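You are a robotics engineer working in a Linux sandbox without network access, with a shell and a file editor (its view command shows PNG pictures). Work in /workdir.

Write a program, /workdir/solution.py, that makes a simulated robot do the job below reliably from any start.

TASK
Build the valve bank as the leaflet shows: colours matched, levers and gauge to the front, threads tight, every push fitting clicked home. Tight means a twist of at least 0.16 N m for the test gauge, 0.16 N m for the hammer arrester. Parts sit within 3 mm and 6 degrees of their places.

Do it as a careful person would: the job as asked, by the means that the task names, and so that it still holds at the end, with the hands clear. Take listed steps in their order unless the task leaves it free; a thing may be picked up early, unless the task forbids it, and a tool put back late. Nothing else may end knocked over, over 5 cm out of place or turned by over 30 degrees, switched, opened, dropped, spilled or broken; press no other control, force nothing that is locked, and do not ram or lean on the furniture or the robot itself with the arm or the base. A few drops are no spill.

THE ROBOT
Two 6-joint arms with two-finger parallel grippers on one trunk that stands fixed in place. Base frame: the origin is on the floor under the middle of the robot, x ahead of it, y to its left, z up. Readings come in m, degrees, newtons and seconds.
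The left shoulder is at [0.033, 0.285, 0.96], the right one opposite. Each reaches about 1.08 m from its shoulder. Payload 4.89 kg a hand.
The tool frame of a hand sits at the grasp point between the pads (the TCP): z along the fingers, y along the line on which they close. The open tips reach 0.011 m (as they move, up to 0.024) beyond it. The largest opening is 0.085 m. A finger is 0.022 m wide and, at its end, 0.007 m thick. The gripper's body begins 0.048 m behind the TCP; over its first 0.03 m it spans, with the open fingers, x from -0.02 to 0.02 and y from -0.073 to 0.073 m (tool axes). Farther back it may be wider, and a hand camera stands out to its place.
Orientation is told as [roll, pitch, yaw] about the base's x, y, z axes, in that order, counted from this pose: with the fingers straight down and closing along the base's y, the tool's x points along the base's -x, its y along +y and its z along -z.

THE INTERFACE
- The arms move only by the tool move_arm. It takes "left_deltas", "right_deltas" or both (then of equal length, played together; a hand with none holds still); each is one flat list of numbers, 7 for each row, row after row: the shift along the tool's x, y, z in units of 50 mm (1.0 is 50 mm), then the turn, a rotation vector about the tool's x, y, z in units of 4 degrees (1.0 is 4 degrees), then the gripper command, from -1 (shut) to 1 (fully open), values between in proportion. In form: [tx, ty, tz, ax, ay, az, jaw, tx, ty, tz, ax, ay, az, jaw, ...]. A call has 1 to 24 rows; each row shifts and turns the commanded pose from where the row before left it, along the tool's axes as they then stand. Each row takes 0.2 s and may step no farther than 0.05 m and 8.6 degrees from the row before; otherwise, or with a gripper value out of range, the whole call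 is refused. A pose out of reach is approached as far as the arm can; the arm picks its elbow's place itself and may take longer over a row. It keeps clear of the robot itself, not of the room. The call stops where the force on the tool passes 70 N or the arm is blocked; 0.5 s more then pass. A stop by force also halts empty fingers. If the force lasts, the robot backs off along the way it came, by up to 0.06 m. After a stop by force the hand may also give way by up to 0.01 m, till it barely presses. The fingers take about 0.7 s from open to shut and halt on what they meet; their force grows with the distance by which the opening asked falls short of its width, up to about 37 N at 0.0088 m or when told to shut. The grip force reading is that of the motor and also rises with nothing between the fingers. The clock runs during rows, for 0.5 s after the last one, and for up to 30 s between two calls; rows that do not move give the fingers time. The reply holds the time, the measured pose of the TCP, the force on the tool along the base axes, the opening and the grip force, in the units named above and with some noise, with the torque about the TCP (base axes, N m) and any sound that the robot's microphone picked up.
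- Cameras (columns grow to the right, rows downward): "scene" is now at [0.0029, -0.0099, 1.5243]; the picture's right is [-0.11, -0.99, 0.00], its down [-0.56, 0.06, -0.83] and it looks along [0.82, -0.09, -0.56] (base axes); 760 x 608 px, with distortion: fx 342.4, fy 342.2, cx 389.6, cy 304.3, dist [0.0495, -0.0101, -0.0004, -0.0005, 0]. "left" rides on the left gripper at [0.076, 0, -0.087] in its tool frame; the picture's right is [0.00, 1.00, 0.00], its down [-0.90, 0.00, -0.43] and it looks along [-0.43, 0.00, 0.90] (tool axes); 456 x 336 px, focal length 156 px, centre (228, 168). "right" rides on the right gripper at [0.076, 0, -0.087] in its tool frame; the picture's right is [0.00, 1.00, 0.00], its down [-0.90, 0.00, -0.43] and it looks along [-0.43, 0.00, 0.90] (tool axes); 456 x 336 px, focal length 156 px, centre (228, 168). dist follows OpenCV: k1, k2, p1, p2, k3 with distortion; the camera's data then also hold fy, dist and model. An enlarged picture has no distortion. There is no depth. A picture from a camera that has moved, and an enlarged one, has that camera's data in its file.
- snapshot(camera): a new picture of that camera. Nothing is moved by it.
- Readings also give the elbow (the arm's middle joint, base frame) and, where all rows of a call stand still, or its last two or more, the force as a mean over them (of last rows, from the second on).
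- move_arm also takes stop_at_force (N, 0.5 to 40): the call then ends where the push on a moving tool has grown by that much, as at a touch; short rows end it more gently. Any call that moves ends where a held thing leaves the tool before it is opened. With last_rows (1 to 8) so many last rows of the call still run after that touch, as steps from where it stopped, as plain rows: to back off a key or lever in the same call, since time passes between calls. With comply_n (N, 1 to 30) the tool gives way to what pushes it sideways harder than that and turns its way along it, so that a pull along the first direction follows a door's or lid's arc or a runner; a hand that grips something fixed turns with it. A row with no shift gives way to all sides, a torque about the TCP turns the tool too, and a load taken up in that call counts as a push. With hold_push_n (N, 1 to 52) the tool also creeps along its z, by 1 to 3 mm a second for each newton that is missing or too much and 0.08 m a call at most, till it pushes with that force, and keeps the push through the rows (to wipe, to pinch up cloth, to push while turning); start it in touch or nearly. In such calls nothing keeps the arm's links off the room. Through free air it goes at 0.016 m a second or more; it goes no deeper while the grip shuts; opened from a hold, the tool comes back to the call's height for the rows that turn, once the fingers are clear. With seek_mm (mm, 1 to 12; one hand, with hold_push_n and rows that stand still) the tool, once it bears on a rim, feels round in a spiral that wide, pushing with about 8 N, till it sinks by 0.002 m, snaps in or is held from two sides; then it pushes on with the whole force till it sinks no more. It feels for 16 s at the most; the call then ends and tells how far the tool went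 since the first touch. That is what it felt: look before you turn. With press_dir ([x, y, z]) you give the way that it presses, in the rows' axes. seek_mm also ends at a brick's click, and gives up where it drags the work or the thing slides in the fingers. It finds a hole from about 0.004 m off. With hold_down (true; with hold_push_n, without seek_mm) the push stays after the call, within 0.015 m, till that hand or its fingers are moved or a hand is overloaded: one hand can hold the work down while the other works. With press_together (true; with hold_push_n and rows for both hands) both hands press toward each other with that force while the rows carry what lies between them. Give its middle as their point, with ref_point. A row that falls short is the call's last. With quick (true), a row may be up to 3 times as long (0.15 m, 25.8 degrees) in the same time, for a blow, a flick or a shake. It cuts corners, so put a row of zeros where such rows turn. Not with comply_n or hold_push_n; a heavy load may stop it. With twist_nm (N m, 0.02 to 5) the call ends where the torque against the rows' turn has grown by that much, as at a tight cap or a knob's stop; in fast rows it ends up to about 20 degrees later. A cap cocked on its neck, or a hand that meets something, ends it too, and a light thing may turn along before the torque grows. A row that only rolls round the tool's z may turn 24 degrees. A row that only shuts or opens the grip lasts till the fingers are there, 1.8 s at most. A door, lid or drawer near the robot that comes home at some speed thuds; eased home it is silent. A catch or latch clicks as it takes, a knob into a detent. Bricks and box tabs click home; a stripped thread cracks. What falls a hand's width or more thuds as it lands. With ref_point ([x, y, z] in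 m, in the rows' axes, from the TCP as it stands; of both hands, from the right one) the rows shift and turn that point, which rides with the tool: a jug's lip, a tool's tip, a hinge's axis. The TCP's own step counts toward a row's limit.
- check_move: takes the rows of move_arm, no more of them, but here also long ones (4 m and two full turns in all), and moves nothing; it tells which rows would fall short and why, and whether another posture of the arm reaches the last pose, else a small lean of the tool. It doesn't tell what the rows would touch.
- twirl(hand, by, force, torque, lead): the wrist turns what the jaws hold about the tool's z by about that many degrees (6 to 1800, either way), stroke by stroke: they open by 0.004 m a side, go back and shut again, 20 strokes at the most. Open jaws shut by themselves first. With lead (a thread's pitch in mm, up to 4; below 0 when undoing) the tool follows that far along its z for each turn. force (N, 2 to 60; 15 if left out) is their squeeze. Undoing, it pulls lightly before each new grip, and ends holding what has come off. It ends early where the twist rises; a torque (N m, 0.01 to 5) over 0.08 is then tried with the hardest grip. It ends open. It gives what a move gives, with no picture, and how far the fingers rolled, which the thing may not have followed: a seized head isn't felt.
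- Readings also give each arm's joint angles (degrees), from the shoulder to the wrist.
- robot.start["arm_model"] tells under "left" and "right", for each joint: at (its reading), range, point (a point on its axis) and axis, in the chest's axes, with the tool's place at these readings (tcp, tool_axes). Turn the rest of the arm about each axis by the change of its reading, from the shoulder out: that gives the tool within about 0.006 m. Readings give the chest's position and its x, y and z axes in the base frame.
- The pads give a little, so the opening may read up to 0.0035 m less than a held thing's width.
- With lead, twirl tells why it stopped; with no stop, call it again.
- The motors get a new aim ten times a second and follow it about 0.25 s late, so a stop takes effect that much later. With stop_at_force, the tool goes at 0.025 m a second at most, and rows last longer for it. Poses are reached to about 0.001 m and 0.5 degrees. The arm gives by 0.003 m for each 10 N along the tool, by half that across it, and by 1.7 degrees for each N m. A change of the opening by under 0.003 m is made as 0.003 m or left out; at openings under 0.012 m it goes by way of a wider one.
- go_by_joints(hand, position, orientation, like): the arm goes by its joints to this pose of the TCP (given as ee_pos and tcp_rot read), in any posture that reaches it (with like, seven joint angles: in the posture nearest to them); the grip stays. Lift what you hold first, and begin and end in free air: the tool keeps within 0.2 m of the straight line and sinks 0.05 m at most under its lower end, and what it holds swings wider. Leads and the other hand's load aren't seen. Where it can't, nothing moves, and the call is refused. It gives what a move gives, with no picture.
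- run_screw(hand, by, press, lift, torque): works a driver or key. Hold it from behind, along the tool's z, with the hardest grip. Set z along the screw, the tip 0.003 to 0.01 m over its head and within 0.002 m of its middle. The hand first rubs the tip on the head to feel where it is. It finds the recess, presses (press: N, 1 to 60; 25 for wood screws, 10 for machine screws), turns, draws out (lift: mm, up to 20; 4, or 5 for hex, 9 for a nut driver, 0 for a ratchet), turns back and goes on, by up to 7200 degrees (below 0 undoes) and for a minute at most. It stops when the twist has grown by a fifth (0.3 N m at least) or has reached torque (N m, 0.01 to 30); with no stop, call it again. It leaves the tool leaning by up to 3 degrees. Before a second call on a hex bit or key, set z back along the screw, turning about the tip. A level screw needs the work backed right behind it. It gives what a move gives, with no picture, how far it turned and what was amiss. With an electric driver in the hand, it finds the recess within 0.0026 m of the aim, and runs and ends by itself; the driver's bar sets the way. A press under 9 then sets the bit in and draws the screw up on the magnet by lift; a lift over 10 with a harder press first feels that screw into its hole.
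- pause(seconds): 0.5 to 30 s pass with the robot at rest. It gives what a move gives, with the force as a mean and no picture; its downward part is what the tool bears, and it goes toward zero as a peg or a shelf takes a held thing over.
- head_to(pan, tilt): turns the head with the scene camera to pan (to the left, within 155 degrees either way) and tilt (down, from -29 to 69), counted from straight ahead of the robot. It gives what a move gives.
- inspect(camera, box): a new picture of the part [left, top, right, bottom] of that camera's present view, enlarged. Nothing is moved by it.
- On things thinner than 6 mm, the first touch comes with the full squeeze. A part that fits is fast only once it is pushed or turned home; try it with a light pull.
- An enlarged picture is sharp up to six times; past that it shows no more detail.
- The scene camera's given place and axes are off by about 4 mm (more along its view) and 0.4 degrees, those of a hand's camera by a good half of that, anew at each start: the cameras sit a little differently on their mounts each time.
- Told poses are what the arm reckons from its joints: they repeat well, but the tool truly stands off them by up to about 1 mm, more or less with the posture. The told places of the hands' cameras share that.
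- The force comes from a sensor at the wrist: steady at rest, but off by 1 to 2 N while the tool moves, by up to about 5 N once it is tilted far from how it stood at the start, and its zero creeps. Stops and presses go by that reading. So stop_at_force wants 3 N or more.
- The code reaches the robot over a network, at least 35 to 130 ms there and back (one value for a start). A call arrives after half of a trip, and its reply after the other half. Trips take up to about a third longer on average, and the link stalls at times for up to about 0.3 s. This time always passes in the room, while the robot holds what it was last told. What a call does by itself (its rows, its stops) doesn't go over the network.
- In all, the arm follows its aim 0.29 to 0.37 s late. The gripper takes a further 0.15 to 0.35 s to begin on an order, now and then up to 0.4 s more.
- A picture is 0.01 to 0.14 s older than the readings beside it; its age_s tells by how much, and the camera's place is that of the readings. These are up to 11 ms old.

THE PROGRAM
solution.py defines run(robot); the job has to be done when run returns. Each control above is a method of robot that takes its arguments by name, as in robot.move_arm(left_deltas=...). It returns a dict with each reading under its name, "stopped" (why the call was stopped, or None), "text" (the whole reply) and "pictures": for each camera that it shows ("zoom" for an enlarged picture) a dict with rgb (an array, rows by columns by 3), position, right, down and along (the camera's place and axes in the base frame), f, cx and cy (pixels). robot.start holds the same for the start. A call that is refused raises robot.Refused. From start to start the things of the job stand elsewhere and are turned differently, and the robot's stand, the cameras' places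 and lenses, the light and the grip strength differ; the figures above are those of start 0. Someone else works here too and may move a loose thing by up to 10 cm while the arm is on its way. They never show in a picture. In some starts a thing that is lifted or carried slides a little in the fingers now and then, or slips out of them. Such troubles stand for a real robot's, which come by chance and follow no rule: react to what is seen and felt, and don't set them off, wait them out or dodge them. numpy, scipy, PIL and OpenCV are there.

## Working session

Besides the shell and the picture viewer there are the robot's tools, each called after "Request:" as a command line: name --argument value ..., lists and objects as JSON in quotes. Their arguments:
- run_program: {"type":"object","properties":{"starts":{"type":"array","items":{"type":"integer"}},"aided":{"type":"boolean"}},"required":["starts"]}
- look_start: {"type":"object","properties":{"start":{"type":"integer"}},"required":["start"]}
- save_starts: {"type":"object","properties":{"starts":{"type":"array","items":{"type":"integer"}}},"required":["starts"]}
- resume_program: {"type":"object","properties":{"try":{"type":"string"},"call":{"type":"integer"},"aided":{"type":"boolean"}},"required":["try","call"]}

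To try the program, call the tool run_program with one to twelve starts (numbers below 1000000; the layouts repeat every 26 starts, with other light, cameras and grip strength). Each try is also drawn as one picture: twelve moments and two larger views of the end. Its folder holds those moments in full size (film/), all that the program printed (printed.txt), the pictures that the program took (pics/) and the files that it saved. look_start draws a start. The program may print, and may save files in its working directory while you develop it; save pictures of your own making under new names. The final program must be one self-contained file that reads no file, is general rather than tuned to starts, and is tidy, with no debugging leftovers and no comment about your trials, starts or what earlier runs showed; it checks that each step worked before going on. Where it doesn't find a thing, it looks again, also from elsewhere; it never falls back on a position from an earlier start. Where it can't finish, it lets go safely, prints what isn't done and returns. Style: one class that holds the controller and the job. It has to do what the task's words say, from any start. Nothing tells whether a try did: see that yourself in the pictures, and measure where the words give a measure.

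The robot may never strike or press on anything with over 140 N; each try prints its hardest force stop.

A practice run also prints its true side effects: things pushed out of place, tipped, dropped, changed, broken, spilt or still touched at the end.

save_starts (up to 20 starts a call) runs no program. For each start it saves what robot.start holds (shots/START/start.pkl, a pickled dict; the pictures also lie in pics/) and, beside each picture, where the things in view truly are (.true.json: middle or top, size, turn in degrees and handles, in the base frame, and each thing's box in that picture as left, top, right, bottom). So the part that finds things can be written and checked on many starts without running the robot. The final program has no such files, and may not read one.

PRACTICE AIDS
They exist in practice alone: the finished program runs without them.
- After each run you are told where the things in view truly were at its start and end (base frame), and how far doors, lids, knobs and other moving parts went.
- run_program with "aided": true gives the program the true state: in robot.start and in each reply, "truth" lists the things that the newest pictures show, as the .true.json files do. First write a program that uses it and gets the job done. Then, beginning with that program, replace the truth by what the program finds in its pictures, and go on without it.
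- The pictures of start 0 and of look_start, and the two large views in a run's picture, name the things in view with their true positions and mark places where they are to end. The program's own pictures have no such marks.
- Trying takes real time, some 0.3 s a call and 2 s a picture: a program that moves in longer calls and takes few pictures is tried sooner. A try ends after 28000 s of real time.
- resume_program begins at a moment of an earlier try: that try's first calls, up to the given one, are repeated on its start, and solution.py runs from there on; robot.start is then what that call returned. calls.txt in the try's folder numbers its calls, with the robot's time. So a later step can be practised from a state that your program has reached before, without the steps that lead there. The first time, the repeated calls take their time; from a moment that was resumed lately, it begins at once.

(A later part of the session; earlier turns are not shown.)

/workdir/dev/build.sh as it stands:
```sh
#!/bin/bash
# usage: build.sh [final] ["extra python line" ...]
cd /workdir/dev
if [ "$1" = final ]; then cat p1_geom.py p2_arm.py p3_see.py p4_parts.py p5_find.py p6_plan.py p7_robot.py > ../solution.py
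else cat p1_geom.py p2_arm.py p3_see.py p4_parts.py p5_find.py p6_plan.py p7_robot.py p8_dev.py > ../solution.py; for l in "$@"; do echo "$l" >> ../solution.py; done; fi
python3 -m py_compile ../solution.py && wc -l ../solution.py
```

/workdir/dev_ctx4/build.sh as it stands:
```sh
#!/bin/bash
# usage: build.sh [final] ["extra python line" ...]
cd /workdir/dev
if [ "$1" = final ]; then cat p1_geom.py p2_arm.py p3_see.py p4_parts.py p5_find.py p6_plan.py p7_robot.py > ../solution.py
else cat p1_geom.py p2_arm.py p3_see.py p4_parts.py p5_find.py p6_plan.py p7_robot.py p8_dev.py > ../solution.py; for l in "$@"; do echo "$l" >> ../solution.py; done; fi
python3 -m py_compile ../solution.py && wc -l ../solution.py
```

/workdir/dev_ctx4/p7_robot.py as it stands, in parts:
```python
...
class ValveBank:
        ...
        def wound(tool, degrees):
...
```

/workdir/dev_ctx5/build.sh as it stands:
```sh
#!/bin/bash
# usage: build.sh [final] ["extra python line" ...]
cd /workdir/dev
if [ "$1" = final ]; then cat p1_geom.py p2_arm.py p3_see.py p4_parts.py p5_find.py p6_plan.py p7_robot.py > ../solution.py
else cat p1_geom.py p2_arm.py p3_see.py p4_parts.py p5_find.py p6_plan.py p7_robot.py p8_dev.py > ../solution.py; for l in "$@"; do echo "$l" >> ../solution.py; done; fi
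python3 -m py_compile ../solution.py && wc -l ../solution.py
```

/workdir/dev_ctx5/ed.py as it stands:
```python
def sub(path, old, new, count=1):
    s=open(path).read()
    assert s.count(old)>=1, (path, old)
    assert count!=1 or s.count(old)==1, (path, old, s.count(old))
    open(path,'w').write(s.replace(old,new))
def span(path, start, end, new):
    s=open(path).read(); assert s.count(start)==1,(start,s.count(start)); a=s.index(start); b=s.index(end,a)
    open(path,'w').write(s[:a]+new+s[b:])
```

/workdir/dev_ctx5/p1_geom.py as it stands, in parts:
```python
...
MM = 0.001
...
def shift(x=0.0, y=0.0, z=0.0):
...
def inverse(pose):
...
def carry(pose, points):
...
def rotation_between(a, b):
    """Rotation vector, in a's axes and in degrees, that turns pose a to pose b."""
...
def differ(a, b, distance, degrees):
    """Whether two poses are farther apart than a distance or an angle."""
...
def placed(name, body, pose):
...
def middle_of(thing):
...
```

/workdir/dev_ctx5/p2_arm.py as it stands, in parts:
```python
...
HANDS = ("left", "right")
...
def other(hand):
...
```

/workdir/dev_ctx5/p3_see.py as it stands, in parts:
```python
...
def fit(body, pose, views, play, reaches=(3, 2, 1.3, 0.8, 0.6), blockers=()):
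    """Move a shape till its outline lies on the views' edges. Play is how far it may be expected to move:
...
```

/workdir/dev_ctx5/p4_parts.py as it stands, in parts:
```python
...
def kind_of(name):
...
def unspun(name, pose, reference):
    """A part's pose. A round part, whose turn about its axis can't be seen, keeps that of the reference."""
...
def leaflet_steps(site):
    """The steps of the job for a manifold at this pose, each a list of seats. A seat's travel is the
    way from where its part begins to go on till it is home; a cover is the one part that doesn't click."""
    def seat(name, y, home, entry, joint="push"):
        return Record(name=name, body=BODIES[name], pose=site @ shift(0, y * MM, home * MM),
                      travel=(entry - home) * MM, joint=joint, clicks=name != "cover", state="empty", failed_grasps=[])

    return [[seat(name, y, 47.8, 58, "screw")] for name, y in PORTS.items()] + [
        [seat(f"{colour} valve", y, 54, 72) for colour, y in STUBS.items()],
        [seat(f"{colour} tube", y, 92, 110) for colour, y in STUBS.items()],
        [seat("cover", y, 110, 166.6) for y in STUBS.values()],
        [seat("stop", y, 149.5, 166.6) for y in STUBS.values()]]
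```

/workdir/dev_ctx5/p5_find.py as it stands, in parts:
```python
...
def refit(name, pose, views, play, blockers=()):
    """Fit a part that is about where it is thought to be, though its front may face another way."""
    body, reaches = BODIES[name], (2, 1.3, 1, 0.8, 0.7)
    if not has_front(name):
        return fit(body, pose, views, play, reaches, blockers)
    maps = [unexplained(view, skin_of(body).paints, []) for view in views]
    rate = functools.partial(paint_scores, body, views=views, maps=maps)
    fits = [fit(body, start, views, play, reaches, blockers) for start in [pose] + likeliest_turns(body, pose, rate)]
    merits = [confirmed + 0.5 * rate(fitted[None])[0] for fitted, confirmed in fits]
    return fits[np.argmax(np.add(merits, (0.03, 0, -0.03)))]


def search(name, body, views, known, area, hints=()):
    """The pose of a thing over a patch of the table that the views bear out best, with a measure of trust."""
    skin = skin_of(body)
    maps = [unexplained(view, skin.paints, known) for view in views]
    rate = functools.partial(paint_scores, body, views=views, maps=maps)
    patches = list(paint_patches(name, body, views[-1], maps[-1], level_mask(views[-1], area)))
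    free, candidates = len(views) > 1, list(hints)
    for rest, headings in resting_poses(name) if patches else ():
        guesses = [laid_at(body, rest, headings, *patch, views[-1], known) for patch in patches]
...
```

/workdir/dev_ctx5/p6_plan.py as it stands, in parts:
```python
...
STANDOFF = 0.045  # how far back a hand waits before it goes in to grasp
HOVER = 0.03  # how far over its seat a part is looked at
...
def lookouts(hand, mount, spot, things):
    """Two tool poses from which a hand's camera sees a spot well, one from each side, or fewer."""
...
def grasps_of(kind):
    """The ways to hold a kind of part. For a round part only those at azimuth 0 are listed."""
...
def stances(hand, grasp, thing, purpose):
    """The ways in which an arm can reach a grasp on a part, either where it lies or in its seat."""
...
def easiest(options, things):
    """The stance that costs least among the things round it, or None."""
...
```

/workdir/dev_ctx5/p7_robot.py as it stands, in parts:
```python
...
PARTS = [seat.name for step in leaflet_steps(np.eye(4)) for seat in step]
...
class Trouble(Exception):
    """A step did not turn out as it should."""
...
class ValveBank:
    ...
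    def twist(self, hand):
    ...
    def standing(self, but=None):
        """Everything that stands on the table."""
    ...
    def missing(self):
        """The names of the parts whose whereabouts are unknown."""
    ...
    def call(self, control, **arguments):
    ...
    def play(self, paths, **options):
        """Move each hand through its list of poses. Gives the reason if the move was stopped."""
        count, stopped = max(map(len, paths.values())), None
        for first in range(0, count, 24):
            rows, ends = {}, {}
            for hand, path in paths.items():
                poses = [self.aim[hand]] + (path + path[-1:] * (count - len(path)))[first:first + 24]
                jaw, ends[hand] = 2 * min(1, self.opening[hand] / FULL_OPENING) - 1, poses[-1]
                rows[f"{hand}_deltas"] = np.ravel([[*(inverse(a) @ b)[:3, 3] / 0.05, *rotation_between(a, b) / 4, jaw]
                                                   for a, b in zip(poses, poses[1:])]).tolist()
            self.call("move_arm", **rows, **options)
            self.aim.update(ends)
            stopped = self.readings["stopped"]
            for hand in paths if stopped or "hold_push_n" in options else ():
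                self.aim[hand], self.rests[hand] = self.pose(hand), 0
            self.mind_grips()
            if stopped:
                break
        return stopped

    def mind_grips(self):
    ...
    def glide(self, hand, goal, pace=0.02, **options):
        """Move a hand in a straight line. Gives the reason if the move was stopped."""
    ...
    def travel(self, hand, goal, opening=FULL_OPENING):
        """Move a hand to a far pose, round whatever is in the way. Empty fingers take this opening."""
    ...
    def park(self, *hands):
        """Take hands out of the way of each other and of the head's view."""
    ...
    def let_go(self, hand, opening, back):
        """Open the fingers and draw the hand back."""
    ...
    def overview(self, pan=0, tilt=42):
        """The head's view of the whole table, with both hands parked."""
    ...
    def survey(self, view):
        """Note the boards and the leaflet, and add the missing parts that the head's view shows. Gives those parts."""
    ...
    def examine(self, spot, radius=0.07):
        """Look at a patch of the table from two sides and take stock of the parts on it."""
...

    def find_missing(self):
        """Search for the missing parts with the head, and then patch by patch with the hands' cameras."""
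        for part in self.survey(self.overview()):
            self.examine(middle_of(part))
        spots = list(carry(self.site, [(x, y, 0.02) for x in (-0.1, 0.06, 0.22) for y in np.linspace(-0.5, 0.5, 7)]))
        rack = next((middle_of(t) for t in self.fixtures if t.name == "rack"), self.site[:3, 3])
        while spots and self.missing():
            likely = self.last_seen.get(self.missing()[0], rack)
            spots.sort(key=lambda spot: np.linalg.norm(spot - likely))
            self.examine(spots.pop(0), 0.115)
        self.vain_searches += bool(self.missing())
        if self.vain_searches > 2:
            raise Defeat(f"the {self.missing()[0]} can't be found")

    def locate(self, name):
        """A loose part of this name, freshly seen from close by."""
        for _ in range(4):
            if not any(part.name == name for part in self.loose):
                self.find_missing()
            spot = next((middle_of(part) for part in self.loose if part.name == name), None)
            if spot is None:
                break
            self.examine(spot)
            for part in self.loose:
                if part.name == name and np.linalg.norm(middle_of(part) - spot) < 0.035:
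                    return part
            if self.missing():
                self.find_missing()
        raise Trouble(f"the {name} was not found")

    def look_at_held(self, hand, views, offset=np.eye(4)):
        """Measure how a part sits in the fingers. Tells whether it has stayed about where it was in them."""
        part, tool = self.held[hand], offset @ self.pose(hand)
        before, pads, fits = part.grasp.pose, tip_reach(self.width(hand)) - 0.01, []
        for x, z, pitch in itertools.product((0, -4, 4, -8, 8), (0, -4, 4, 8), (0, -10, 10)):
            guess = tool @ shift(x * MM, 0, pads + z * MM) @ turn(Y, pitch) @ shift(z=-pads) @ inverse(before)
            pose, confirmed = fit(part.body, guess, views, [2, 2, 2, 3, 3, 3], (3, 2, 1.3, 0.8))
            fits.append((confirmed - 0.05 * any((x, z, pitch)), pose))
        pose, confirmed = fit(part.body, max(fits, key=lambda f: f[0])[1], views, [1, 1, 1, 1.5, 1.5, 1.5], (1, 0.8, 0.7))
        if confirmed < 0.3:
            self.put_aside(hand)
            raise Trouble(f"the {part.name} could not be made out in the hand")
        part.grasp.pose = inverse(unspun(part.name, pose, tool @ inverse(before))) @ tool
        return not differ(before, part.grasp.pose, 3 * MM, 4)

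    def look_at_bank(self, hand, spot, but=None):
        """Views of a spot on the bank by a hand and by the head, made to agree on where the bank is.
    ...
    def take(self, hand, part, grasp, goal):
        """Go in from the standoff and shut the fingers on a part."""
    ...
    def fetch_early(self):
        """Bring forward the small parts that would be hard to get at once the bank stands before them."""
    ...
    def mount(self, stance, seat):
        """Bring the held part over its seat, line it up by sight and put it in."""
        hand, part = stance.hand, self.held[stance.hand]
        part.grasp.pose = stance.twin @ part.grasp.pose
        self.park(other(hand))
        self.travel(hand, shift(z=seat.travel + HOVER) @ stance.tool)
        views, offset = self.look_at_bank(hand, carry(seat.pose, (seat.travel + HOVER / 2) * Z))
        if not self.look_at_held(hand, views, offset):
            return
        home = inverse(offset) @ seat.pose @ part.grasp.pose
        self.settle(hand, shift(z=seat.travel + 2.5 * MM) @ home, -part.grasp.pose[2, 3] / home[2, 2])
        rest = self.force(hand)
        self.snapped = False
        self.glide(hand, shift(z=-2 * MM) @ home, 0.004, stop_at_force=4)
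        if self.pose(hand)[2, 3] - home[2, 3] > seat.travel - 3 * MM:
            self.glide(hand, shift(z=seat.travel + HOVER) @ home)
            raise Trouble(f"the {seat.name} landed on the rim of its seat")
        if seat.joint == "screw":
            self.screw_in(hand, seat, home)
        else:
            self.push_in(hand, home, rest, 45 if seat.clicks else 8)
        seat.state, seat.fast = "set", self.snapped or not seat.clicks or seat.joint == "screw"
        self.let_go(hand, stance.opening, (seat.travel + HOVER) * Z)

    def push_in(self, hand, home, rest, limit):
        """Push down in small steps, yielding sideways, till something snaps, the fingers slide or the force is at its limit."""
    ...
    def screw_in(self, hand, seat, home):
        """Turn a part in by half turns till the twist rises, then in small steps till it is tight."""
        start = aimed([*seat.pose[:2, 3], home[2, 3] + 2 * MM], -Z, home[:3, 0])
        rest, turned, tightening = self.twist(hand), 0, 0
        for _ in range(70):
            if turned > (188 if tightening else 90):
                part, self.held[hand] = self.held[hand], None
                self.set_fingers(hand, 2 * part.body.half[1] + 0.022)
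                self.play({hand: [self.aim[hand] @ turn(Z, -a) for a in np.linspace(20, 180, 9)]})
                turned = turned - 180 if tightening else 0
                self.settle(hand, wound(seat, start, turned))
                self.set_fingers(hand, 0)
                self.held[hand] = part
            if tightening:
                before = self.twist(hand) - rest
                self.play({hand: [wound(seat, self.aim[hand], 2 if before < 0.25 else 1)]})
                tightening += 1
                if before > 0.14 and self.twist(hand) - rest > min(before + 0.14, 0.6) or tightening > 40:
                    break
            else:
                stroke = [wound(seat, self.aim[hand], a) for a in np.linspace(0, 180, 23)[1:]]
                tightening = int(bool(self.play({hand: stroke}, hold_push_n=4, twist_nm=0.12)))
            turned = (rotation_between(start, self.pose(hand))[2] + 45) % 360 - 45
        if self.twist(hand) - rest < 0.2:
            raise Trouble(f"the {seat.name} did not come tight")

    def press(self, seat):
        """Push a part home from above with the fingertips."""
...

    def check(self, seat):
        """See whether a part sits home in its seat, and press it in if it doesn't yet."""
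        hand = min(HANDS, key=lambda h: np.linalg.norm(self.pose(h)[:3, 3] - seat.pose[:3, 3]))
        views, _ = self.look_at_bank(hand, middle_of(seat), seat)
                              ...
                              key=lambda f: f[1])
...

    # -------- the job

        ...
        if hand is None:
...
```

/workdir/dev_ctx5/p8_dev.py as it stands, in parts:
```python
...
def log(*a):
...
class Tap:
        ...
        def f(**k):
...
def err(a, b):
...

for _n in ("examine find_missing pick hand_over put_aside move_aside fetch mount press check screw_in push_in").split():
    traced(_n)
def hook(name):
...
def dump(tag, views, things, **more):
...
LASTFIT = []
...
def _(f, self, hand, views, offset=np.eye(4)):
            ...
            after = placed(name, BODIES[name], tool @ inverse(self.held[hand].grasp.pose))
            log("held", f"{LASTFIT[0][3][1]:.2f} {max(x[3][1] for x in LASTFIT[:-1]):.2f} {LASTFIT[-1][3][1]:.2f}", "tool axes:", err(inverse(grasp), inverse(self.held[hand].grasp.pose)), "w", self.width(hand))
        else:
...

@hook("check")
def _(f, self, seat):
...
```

```bash
cd /workdir/dev; cat > /tmp/e.py <<'EOF'
from ed import *
P='p7_robot.py'
sub(P,'''                self.aim[hand], self.rests[hand] = self.pose(hand), 0
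            self.mind_grips()''','''                self.aim[hand], self.rests[hand] = self.pose(hand), 0
            if "left the tool" in str(stopped):
                self.call("pause", seconds=1.5)
            self.mind_grips()''')
span(P,'    def find_missing(self):','    def look_at_held(','''    def find_missing(self, *names):
        """Search for those of some parts that are missing: with the head, and then patch by patch with the hands."""
        def wanted():
            return [name for name in self.missing() if name in names]

        for part in self.survey(self.overview()) if wanted() else ():
            self.examine(middle_of(part))
        spots = list(carry(self.site, [(x, y, 0.02) for x in (-0.1, 0.06, 0.22) for y in np.linspace(-0.5, 0.5, 7)]))
        rack = next((middle_of(t) for t in self.fixtures if t.name == "rack"), self.site[:3, 3])
        while spots and wanted():
            likely = self.last_seen.get(wanted()[0], rack)
            spots.sort(key=lambda spot: np.linalg.norm(spot - likely))
            self.examine(spots.pop(0), 0.115)

    def locate(self, name):
        """A loose part of this name, freshly seen from close by."""
        for _ in range(4):
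            self.find_missing(name)
            spot = next((middle_of(part) for part in self.loose if part.name == name), None)
            if spot is None:
                self.vain_searches += 1
                break
            self.examine(spot)
            for part in self.loose:
                if part.name == name and np.linalg.norm(middle_of(part) - spot) < 0.035:
                    return part
        raise (Defeat if self.vain_searches > 2 else Trouble)(f"the {name} was not found")

''')
sub(P,'''        pose, confirmed = fit(part.body, max(fits, key=lambda f: f[0])[1], views, [1, 1, 1, 1.5, 1.5, 1.5], (1, 0.8, 0.7))
''','''        pose, confirmed = refit(part.name, max(fits, key=lambda f: f[0])[1], views, [1, 1, 1, 1.5, 1.5, 1.5])
''')
sub(P,'''        if seat.joint == "screw":
            self.screw_in(hand, seat, home)
        else:
            self.push_in(hand, home, rest, 45 if seat.clicks else 8)
        seat.state, seat.fast = "set", self.snapped or not seat.clicks or seat.joint == "screw"
        self.let_go(hand, stance.opening, (seat.travel + HOVER) * Z)
''','''        seat.state, seat.fast = "set", False
        try:
            if seat.joint == "screw":
                self.screw_in(hand, seat, home)
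            else:
                self.push_in(hand, home, rest, 45 if seat.clicks else 8)
                seat.fast = self.snapped or not seat.clicks
        finally:
            self.let_go(hand, stance.opening, (seat.travel + HOVER) * Z)
''')
sub(P,'''        if self.twist(hand) - rest < 0.2:
            raise Trouble(f"the {seat.name} did not come tight")
''','''        seat.fast = self.twist(hand) - rest > 0.2
''')
span(P,'    def check(self, seat):','    # -------- the job','''    def turn_home(self, seat, pose):
        """Take hold again of a part that sits in this pose, to screw it tight or to swivel its front to the front."""
        seen = Record(**{**vars(seat), "pose": pose})
        options = [s for hand in HANDS for grasp in grasps_of(kind_of(seat.name)) for s in stances(hand, grasp, seen, "screw")]
        stance = easiest(options, self.standing(seat))
        if stance is None:
            raise Trouble(f"no hand can turn the {seat.name}")
        hand = stance.hand
        self.park(other(hand))
        self.travel(hand, stance.tool @ shift(z=-STANDOFF), stance.opening)
        goal = inverse(self.look_at_bank(hand, middle_of(seat), seat)[1]) @ stance.tool
        self.take(hand, seat, stance.grasp, goal)
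        try:
            if seat.joint == "screw":
                self.screw_in(hand, seat, goal)
            else:
                self.glide(hand, wound(seat, self.aim[hand], rotation_between(seat.pose, pose)[2]))
        finally:
            self.let_go(hand, stance.opening, STANDOFF * Z)

    def check(self, seat):
        """See whether a part sits home in its seat, from more sides if in doubt, and set it right if it doesn't."""
        hand = min(HANDS, key=lambda h: np.linalg.norm(self.pose(h)[:3, 3] - seat.pose[:3, 3]))
        views = self.look_at_bank(hand, middle_of(seat), seat)[0]
        pose = seated_pose(seat, views, self.standing(seat))
        if pose is None or differ(seat.pose, pose, 2 * MM, 3.5):
            for lookout in lookouts(hand, self.cameras[hand].place, middle_of(seat), self.standing()):
                self.travel(hand, lookout)
                views.append(self.look_at_bank(hand, middle_of(seat), seat)[0][0])
            pose = seated_pose(seat, views, self.standing(seat))
        if pose is None:
            seat.state, self.last_seen[seat.name] = "empty", middle_of(seat)
            raise Trouble(f"the {seat.name} is not on its seat")
        if seat.clicks and (not seat.fast or pose[2, 3] - seat.pose[2, 3] > 1.8 * MM):
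            self.press(seat)
        elif not seat.fast or seat.clicks and abs(rotation_between(seat.pose, pose)[2]) > 3.5:
            self.turn_home(seat, pose)
        elif differ(seat.pose, pose, 2.8 * MM, 5.5):
            raise Trouble(f"the {seat.name} sits askew")
        else:
            seat.state = "done"

''')
sub(P,'''            if self.missing():
                self.find_missing()
            self.fetch_early()''','''            self.find_missing(*PARTS)
            self.fetch_early()''')
sub('p4_parts.py','''way from where its part begins to go on till it is home; a cover is the one part that doesn't click."""''','''way from where its part begins to go on till it is home. All parts that are pushed on click, save the covers."""''')
sub('p4_parts.py','''travel=(entry - home) * MM, joint=joint, clicks=name != "cover", state="empty", failed_grasps=[])''','''travel=(entry - home) * MM, joint=joint, clicks=joint == "push" and name != "cover",
                      state="empty", fast=False, failed_grasps=[])''')
sub('p5_find.py','''def search(name,''','''def seated_pose(seat, views, blockers):
    """How the part on a seat truly sits, or None if the views don't show it there."""
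    play = [1, 1, 2, 2, 2, 8]
    fits = [fit(seat.body, shift(z=rise) @ seat.pose, views, play, blockers=blockers)
            for rise in np.arange(0, min(seat.travel, 0.02), 2.5 * MM)]
    pose, confirmed = refit(seat.name, max(fits, key=lambda f: f[1])[0], views, play, blockers)
    return unspun(seat.name, pose, seat.pose) if confirmed > 0.3 else None


def search(name,''')
D='p8_dev.py'
span(D,'@hook("check")','KEEP =','''@hook("seated_pose")
def _(f, seat, views, blockers):
    out = f(seat, views, blockers)
    log("check", len(views), f"{LASTREFIT[0][1]:.2f}", "NONE" if out is None else err(seat.pose, out))
    dump("check", views, [placed(seat.name, seat.body, LASTREFIT[0][0])], start=seat.pose)
    return out


LASTREFIT = [None]


@hook("refit")
def _(f, name, pose, views, *a):
    out = LASTREFIT[0] = f(name, pose, views, *a)
    if differ(pose, out[0], 0.004, 5):
        log("REFIT", err(pose, out[0]))
    return out


''')
sub(D,'''{max(x[3][1] for x in LASTFIT[:-1]):.2f} {LASTFIT[-1][3][1]:.2f}"''','''{max(x[3][1] for x in LASTFIT[:60]):.2f} {LASTREFIT[0][1]:.2f}"''')
sub(D,'mount press check','mount press turn_home check')
EOF
python3 /tmp/e.py && ./build.sh && python3 u2.py 2>&1 | awk '{print}' | cut -c1-110 | head -90
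```

```text
Traceback (most recent call last):
  File "/tmp/e.py", line 1, in <module>
    from ed import *
ModuleNotFoundError: No module named 'ed'
```

```bash
cd /workdir/dev; PYTHONPATH=. python3 /tmp/e.py && ./build.sh && python3 u2.py 2>&1 | cut -c1-110 | head -90
```

```text
2063 ../solution.py
024_start0/dbg/0032_held gauge        spin0   -4 -> -0.1 0.69/0.27 0.69/0.27 0.12/0.06
024_start0/dbg/0041_held gauge        spin0   -8 -> -6.5 0.61/0.20 0.38/0.22 0.12/0.07
024_start0/dbg/0095_check gauge        spin0    0 ->  0.2 0.53/0.42 0.53/0.42 0.19/0.00
024_start0/dbg/0198_held blue valve   spin0    0 -> -0.1 0.65/0.55 0.65/0.55 0.55/0.38
024_start0/dbg/0214_check blue valve   spin0    0 ->  0.2 0.75/0.64 0.75/0.64 0.71/0.48
024_start0/dbg/0227_held green valve  spin0    4 ->  0.2 0.66/0.56 0.64/0.57 0.56/0.44
024_start0/dbg/0243_check green valve  spin0    0 ->  0.0 0.76/0.65 0.76/0.65 0.70/0.54
024_start0/dbg/0256_held yellow valve spin0    0 ->  0.1 0.67/0.60 0.67/0.60 0.55/0.40
024_start0/dbg/0274_check yellow valve spin0    0 ->  0.1 0.71/0.66 0.71/0.66 0.66/0.54
024_start0/dbg/0289_held red valve    spin0   -4 -> -0.3 0.83/0.36 0.82/0.36 0.73/0.25
024_start0/dbg/0301_held red valve    spin0    0 ->  0.2 0.76/0.32 0.76/0.32 0.61/0.24
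024_start0/dbg/0323_check red valve    spin0    0 -> -0.1 0.77/0.71 0.77/0.71 0.68/0.58
024_start3/dbg/0032_held gauge        spin0   -8 -> -4.2 0.66/0.54 0.60/0.54 0.06/0.35
024_start3/dbg/0043_held gauge        spin0 -136 ->-134.6 0.60/0.21 0.37/0.22 0.13/0.10
024_start3/dbg/0096_check gauge        spin0    8 ->  6.0 0.60/0.40 0.38/0.41 0.20/-0.00
024_start3/dbg/0199_held red valve    spin0    0 ->  0.0 0.52/0.57 0.52/0.57 0.47/0.41
024_start3/dbg/0218_check red valve    spin0    0 -> -0.1 0.70/0.63 0.70/0.63 0.65/0.53
024_start3/dbg/0231_held yellow valve spin0    0 ->  0.0 0.63/0.29 0.63/0.29 0.48/0.19
024_start3/dbg/0249_check yellow valve spin0    4 ->  0.2 0.69/0.49 0.69/0.48 0.60/0.47
024_start3/dbg/0265_held blue valve   spin0   20 -> 23.9 0.63/0.41 0.60/0.55 0.66/0.49
024_start3/dbg/0272_held blue valve   spin0   36 -> 28.6 0.64/0.42 0.69/0.56 0.68/0.53
024_start3/dbg/0282_held blue valve   spin0   16 -> 18.5 0.57/0.33 0.79/0.61 0.55/0.57
024_start3/dbg/0285_held blue valve   spin0   20 -> 20.3 0.59/0.26 0.80/0.63 0.67/0.55
024_start3/dbg/0303_check blue valve   spin0   20 -> 20.3 0.67/0.22 0.86/0.61 0.76/0.54
024_start3/dbg/0343_held green valve  spin0   -4 -> -1.4 0.67/0.50 0.65/0.51 0.65/0.50
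024_start3/dbg/0355_held green valve  spin0    0 -> -0.0 0.65/0.59 0.65/0.59 0.47/0.40
024_start3/dbg/0371_check green valve  spin0    0 -> -0.0 0.80/0.59 0.80/0.59 0.74/0.54
024_start4/dbg/0032_held gauge        spin0   -8 -> -3.1 0.75/0.54 0.58/0.55 0.05/0.31
024_start4/dbg/0041_held gauge        spin0   -4 -> -0.1 0.66/0.23 0.66/0.23 0.12/0.09
024_start4/dbg/0094_check gauge        spin0    0 ->  0.0 0.62/0.43 0.62/0.43 0.16/0.07
024_start4/dbg/0226_held red valve    spin0    0 ->  0.0 0.62/0.56 0.62/0.56 0.55/0.37
024_start4/dbg/0244_check red valve    spin0    0 ->  0.0 0.73/0.60 0.73/0.60 0.69/0.48
024_start4/dbg/0257_held green valve  spin0    0 ->  0.0 0.64/0.51 0.64/0.51 0.47/0.32
024_start4/dbg/0275_check green valve  spin0    4 ->  0.3 0.70/0.62 0.70/0.62 0.61/0.50
024_start4/dbg/0288_held yellow valve spin0    0 -> -0.0 0.71/0.28 0.71/0.28 0.53/0.21
024_start4/dbg/0309_check yellow valve spin0    0 ->  0.1 0.69/0.58 0.69/0.58 0.60/0.50
024_start4/dbg/0325_held blue valve   spin0   20 -> 20.9 0.70/0.22 0.62/0.22 0.65/0.20
024_start4/dbg/0337_held blue valve   spin0    0 -> -0.1 0.69/0.67 0.69/0.67 0.58/0.47
024_start4/dbg/0355_check blue valve   spin0    0 -> -0.1 0.76/0.73 0.76/0.73 0.69/0.57
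024_start6/dbg/0049_held gauge        spin0  -80 ->-79.7 0.68/0.23 0.26/0.31 0.13/0.05
024_start6/dbg/0059_held gauge        spin0   -4 -> -0.6 0.63/0.27 0.57/0.27 0.15/0.07
024_start6/dbg/0062_held gauge        spin0   -4 -> -1.1 0.65/0.29 0.59/0.29 0.15/0.07
024_start6/dbg/0116_check gauge        spin0    4 ->  1.0 0.61/0.43 0.62/0.43 0.21/0.04
024_start6/dbg/0252_held red valve    spin0    0 ->  0.2 0.64/0.58 0.64/0.58 0.57/0.47
024_start6/dbg/0269_check red valve    spin0    0 ->  0.1 0.76/0.63 0.76/0.63 0.71/0.48
024_start6/dbg/0285_held blue valve   spin0   -4 ->  0.0 0.59/0.46 0.59/0.46 0.53/0.44
024_start6/dbg/0297_held blue valve   spin0    0 ->  0.1 0.61/0.63 0.61/0.63 0.54/0.42
024_start6/dbg/0314_check blue valve   spin0    0 -> -0.5 0.72/0.64 0.72/0.64 0.68/0.57
024_start6/dbg/0331_held green valve  spin0    0 ->  0.2 0.65/0.22 0.65/0.22 0.60/0.21
024_start6/dbg/0341_held green valve  spin0    0 -> -0.0 0.66/0.64 0.66/0.64 0.57/0.47
024_start6/dbg/0344_held green valve  spin0    0 ->  0.0 0.62/0.63 0.62/0.63 0.53/0.46
024_start6/dbg/0360_check green valve  spin0    0 ->  0.2 0.77/0.77 0.77/0.77 0.72/0.59
024_start6/dbg/0379_held yellow valve spin0   -4 -> -0.3 0.59/0.49 0.58/0.48 0.59/0.43
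024_start6/dbg/0386_held yellow valve spin0    0 ->  0.3 0.59/0.48 0.59/0.48 0.57/0.43
024_start6/dbg/0396_held yellow valve spin0    0 -> -0.2 0.67/0.53 0.67/0.53 0.58/0.40
024_start6/dbg/0412_check yellow valve spin0    0 ->  0.1 0.80/0.61 0.80/0.61 0.74/0.49
1.1652662406742151 [-0.1015 -0.0587 22.7074]
[('stop', np.float64(1.23)), ('stop', np.float64(0.32))]
```

```bash
cd /workdir/dev; sed -i 's/(0.03, 0, -0.03)/(0.03, 0, -0.06)/' p5_find.py; ./build.sh; df -h /workdir | tail -1; du -sh /workdir/runs/024_start0 /workdir/runs
```

```text
2063 ../solution.py
/dev/vda        252G  3.9G   78G   5% /
98M	/workdir/runs/024_start0
1.8G	/workdir/runs
```

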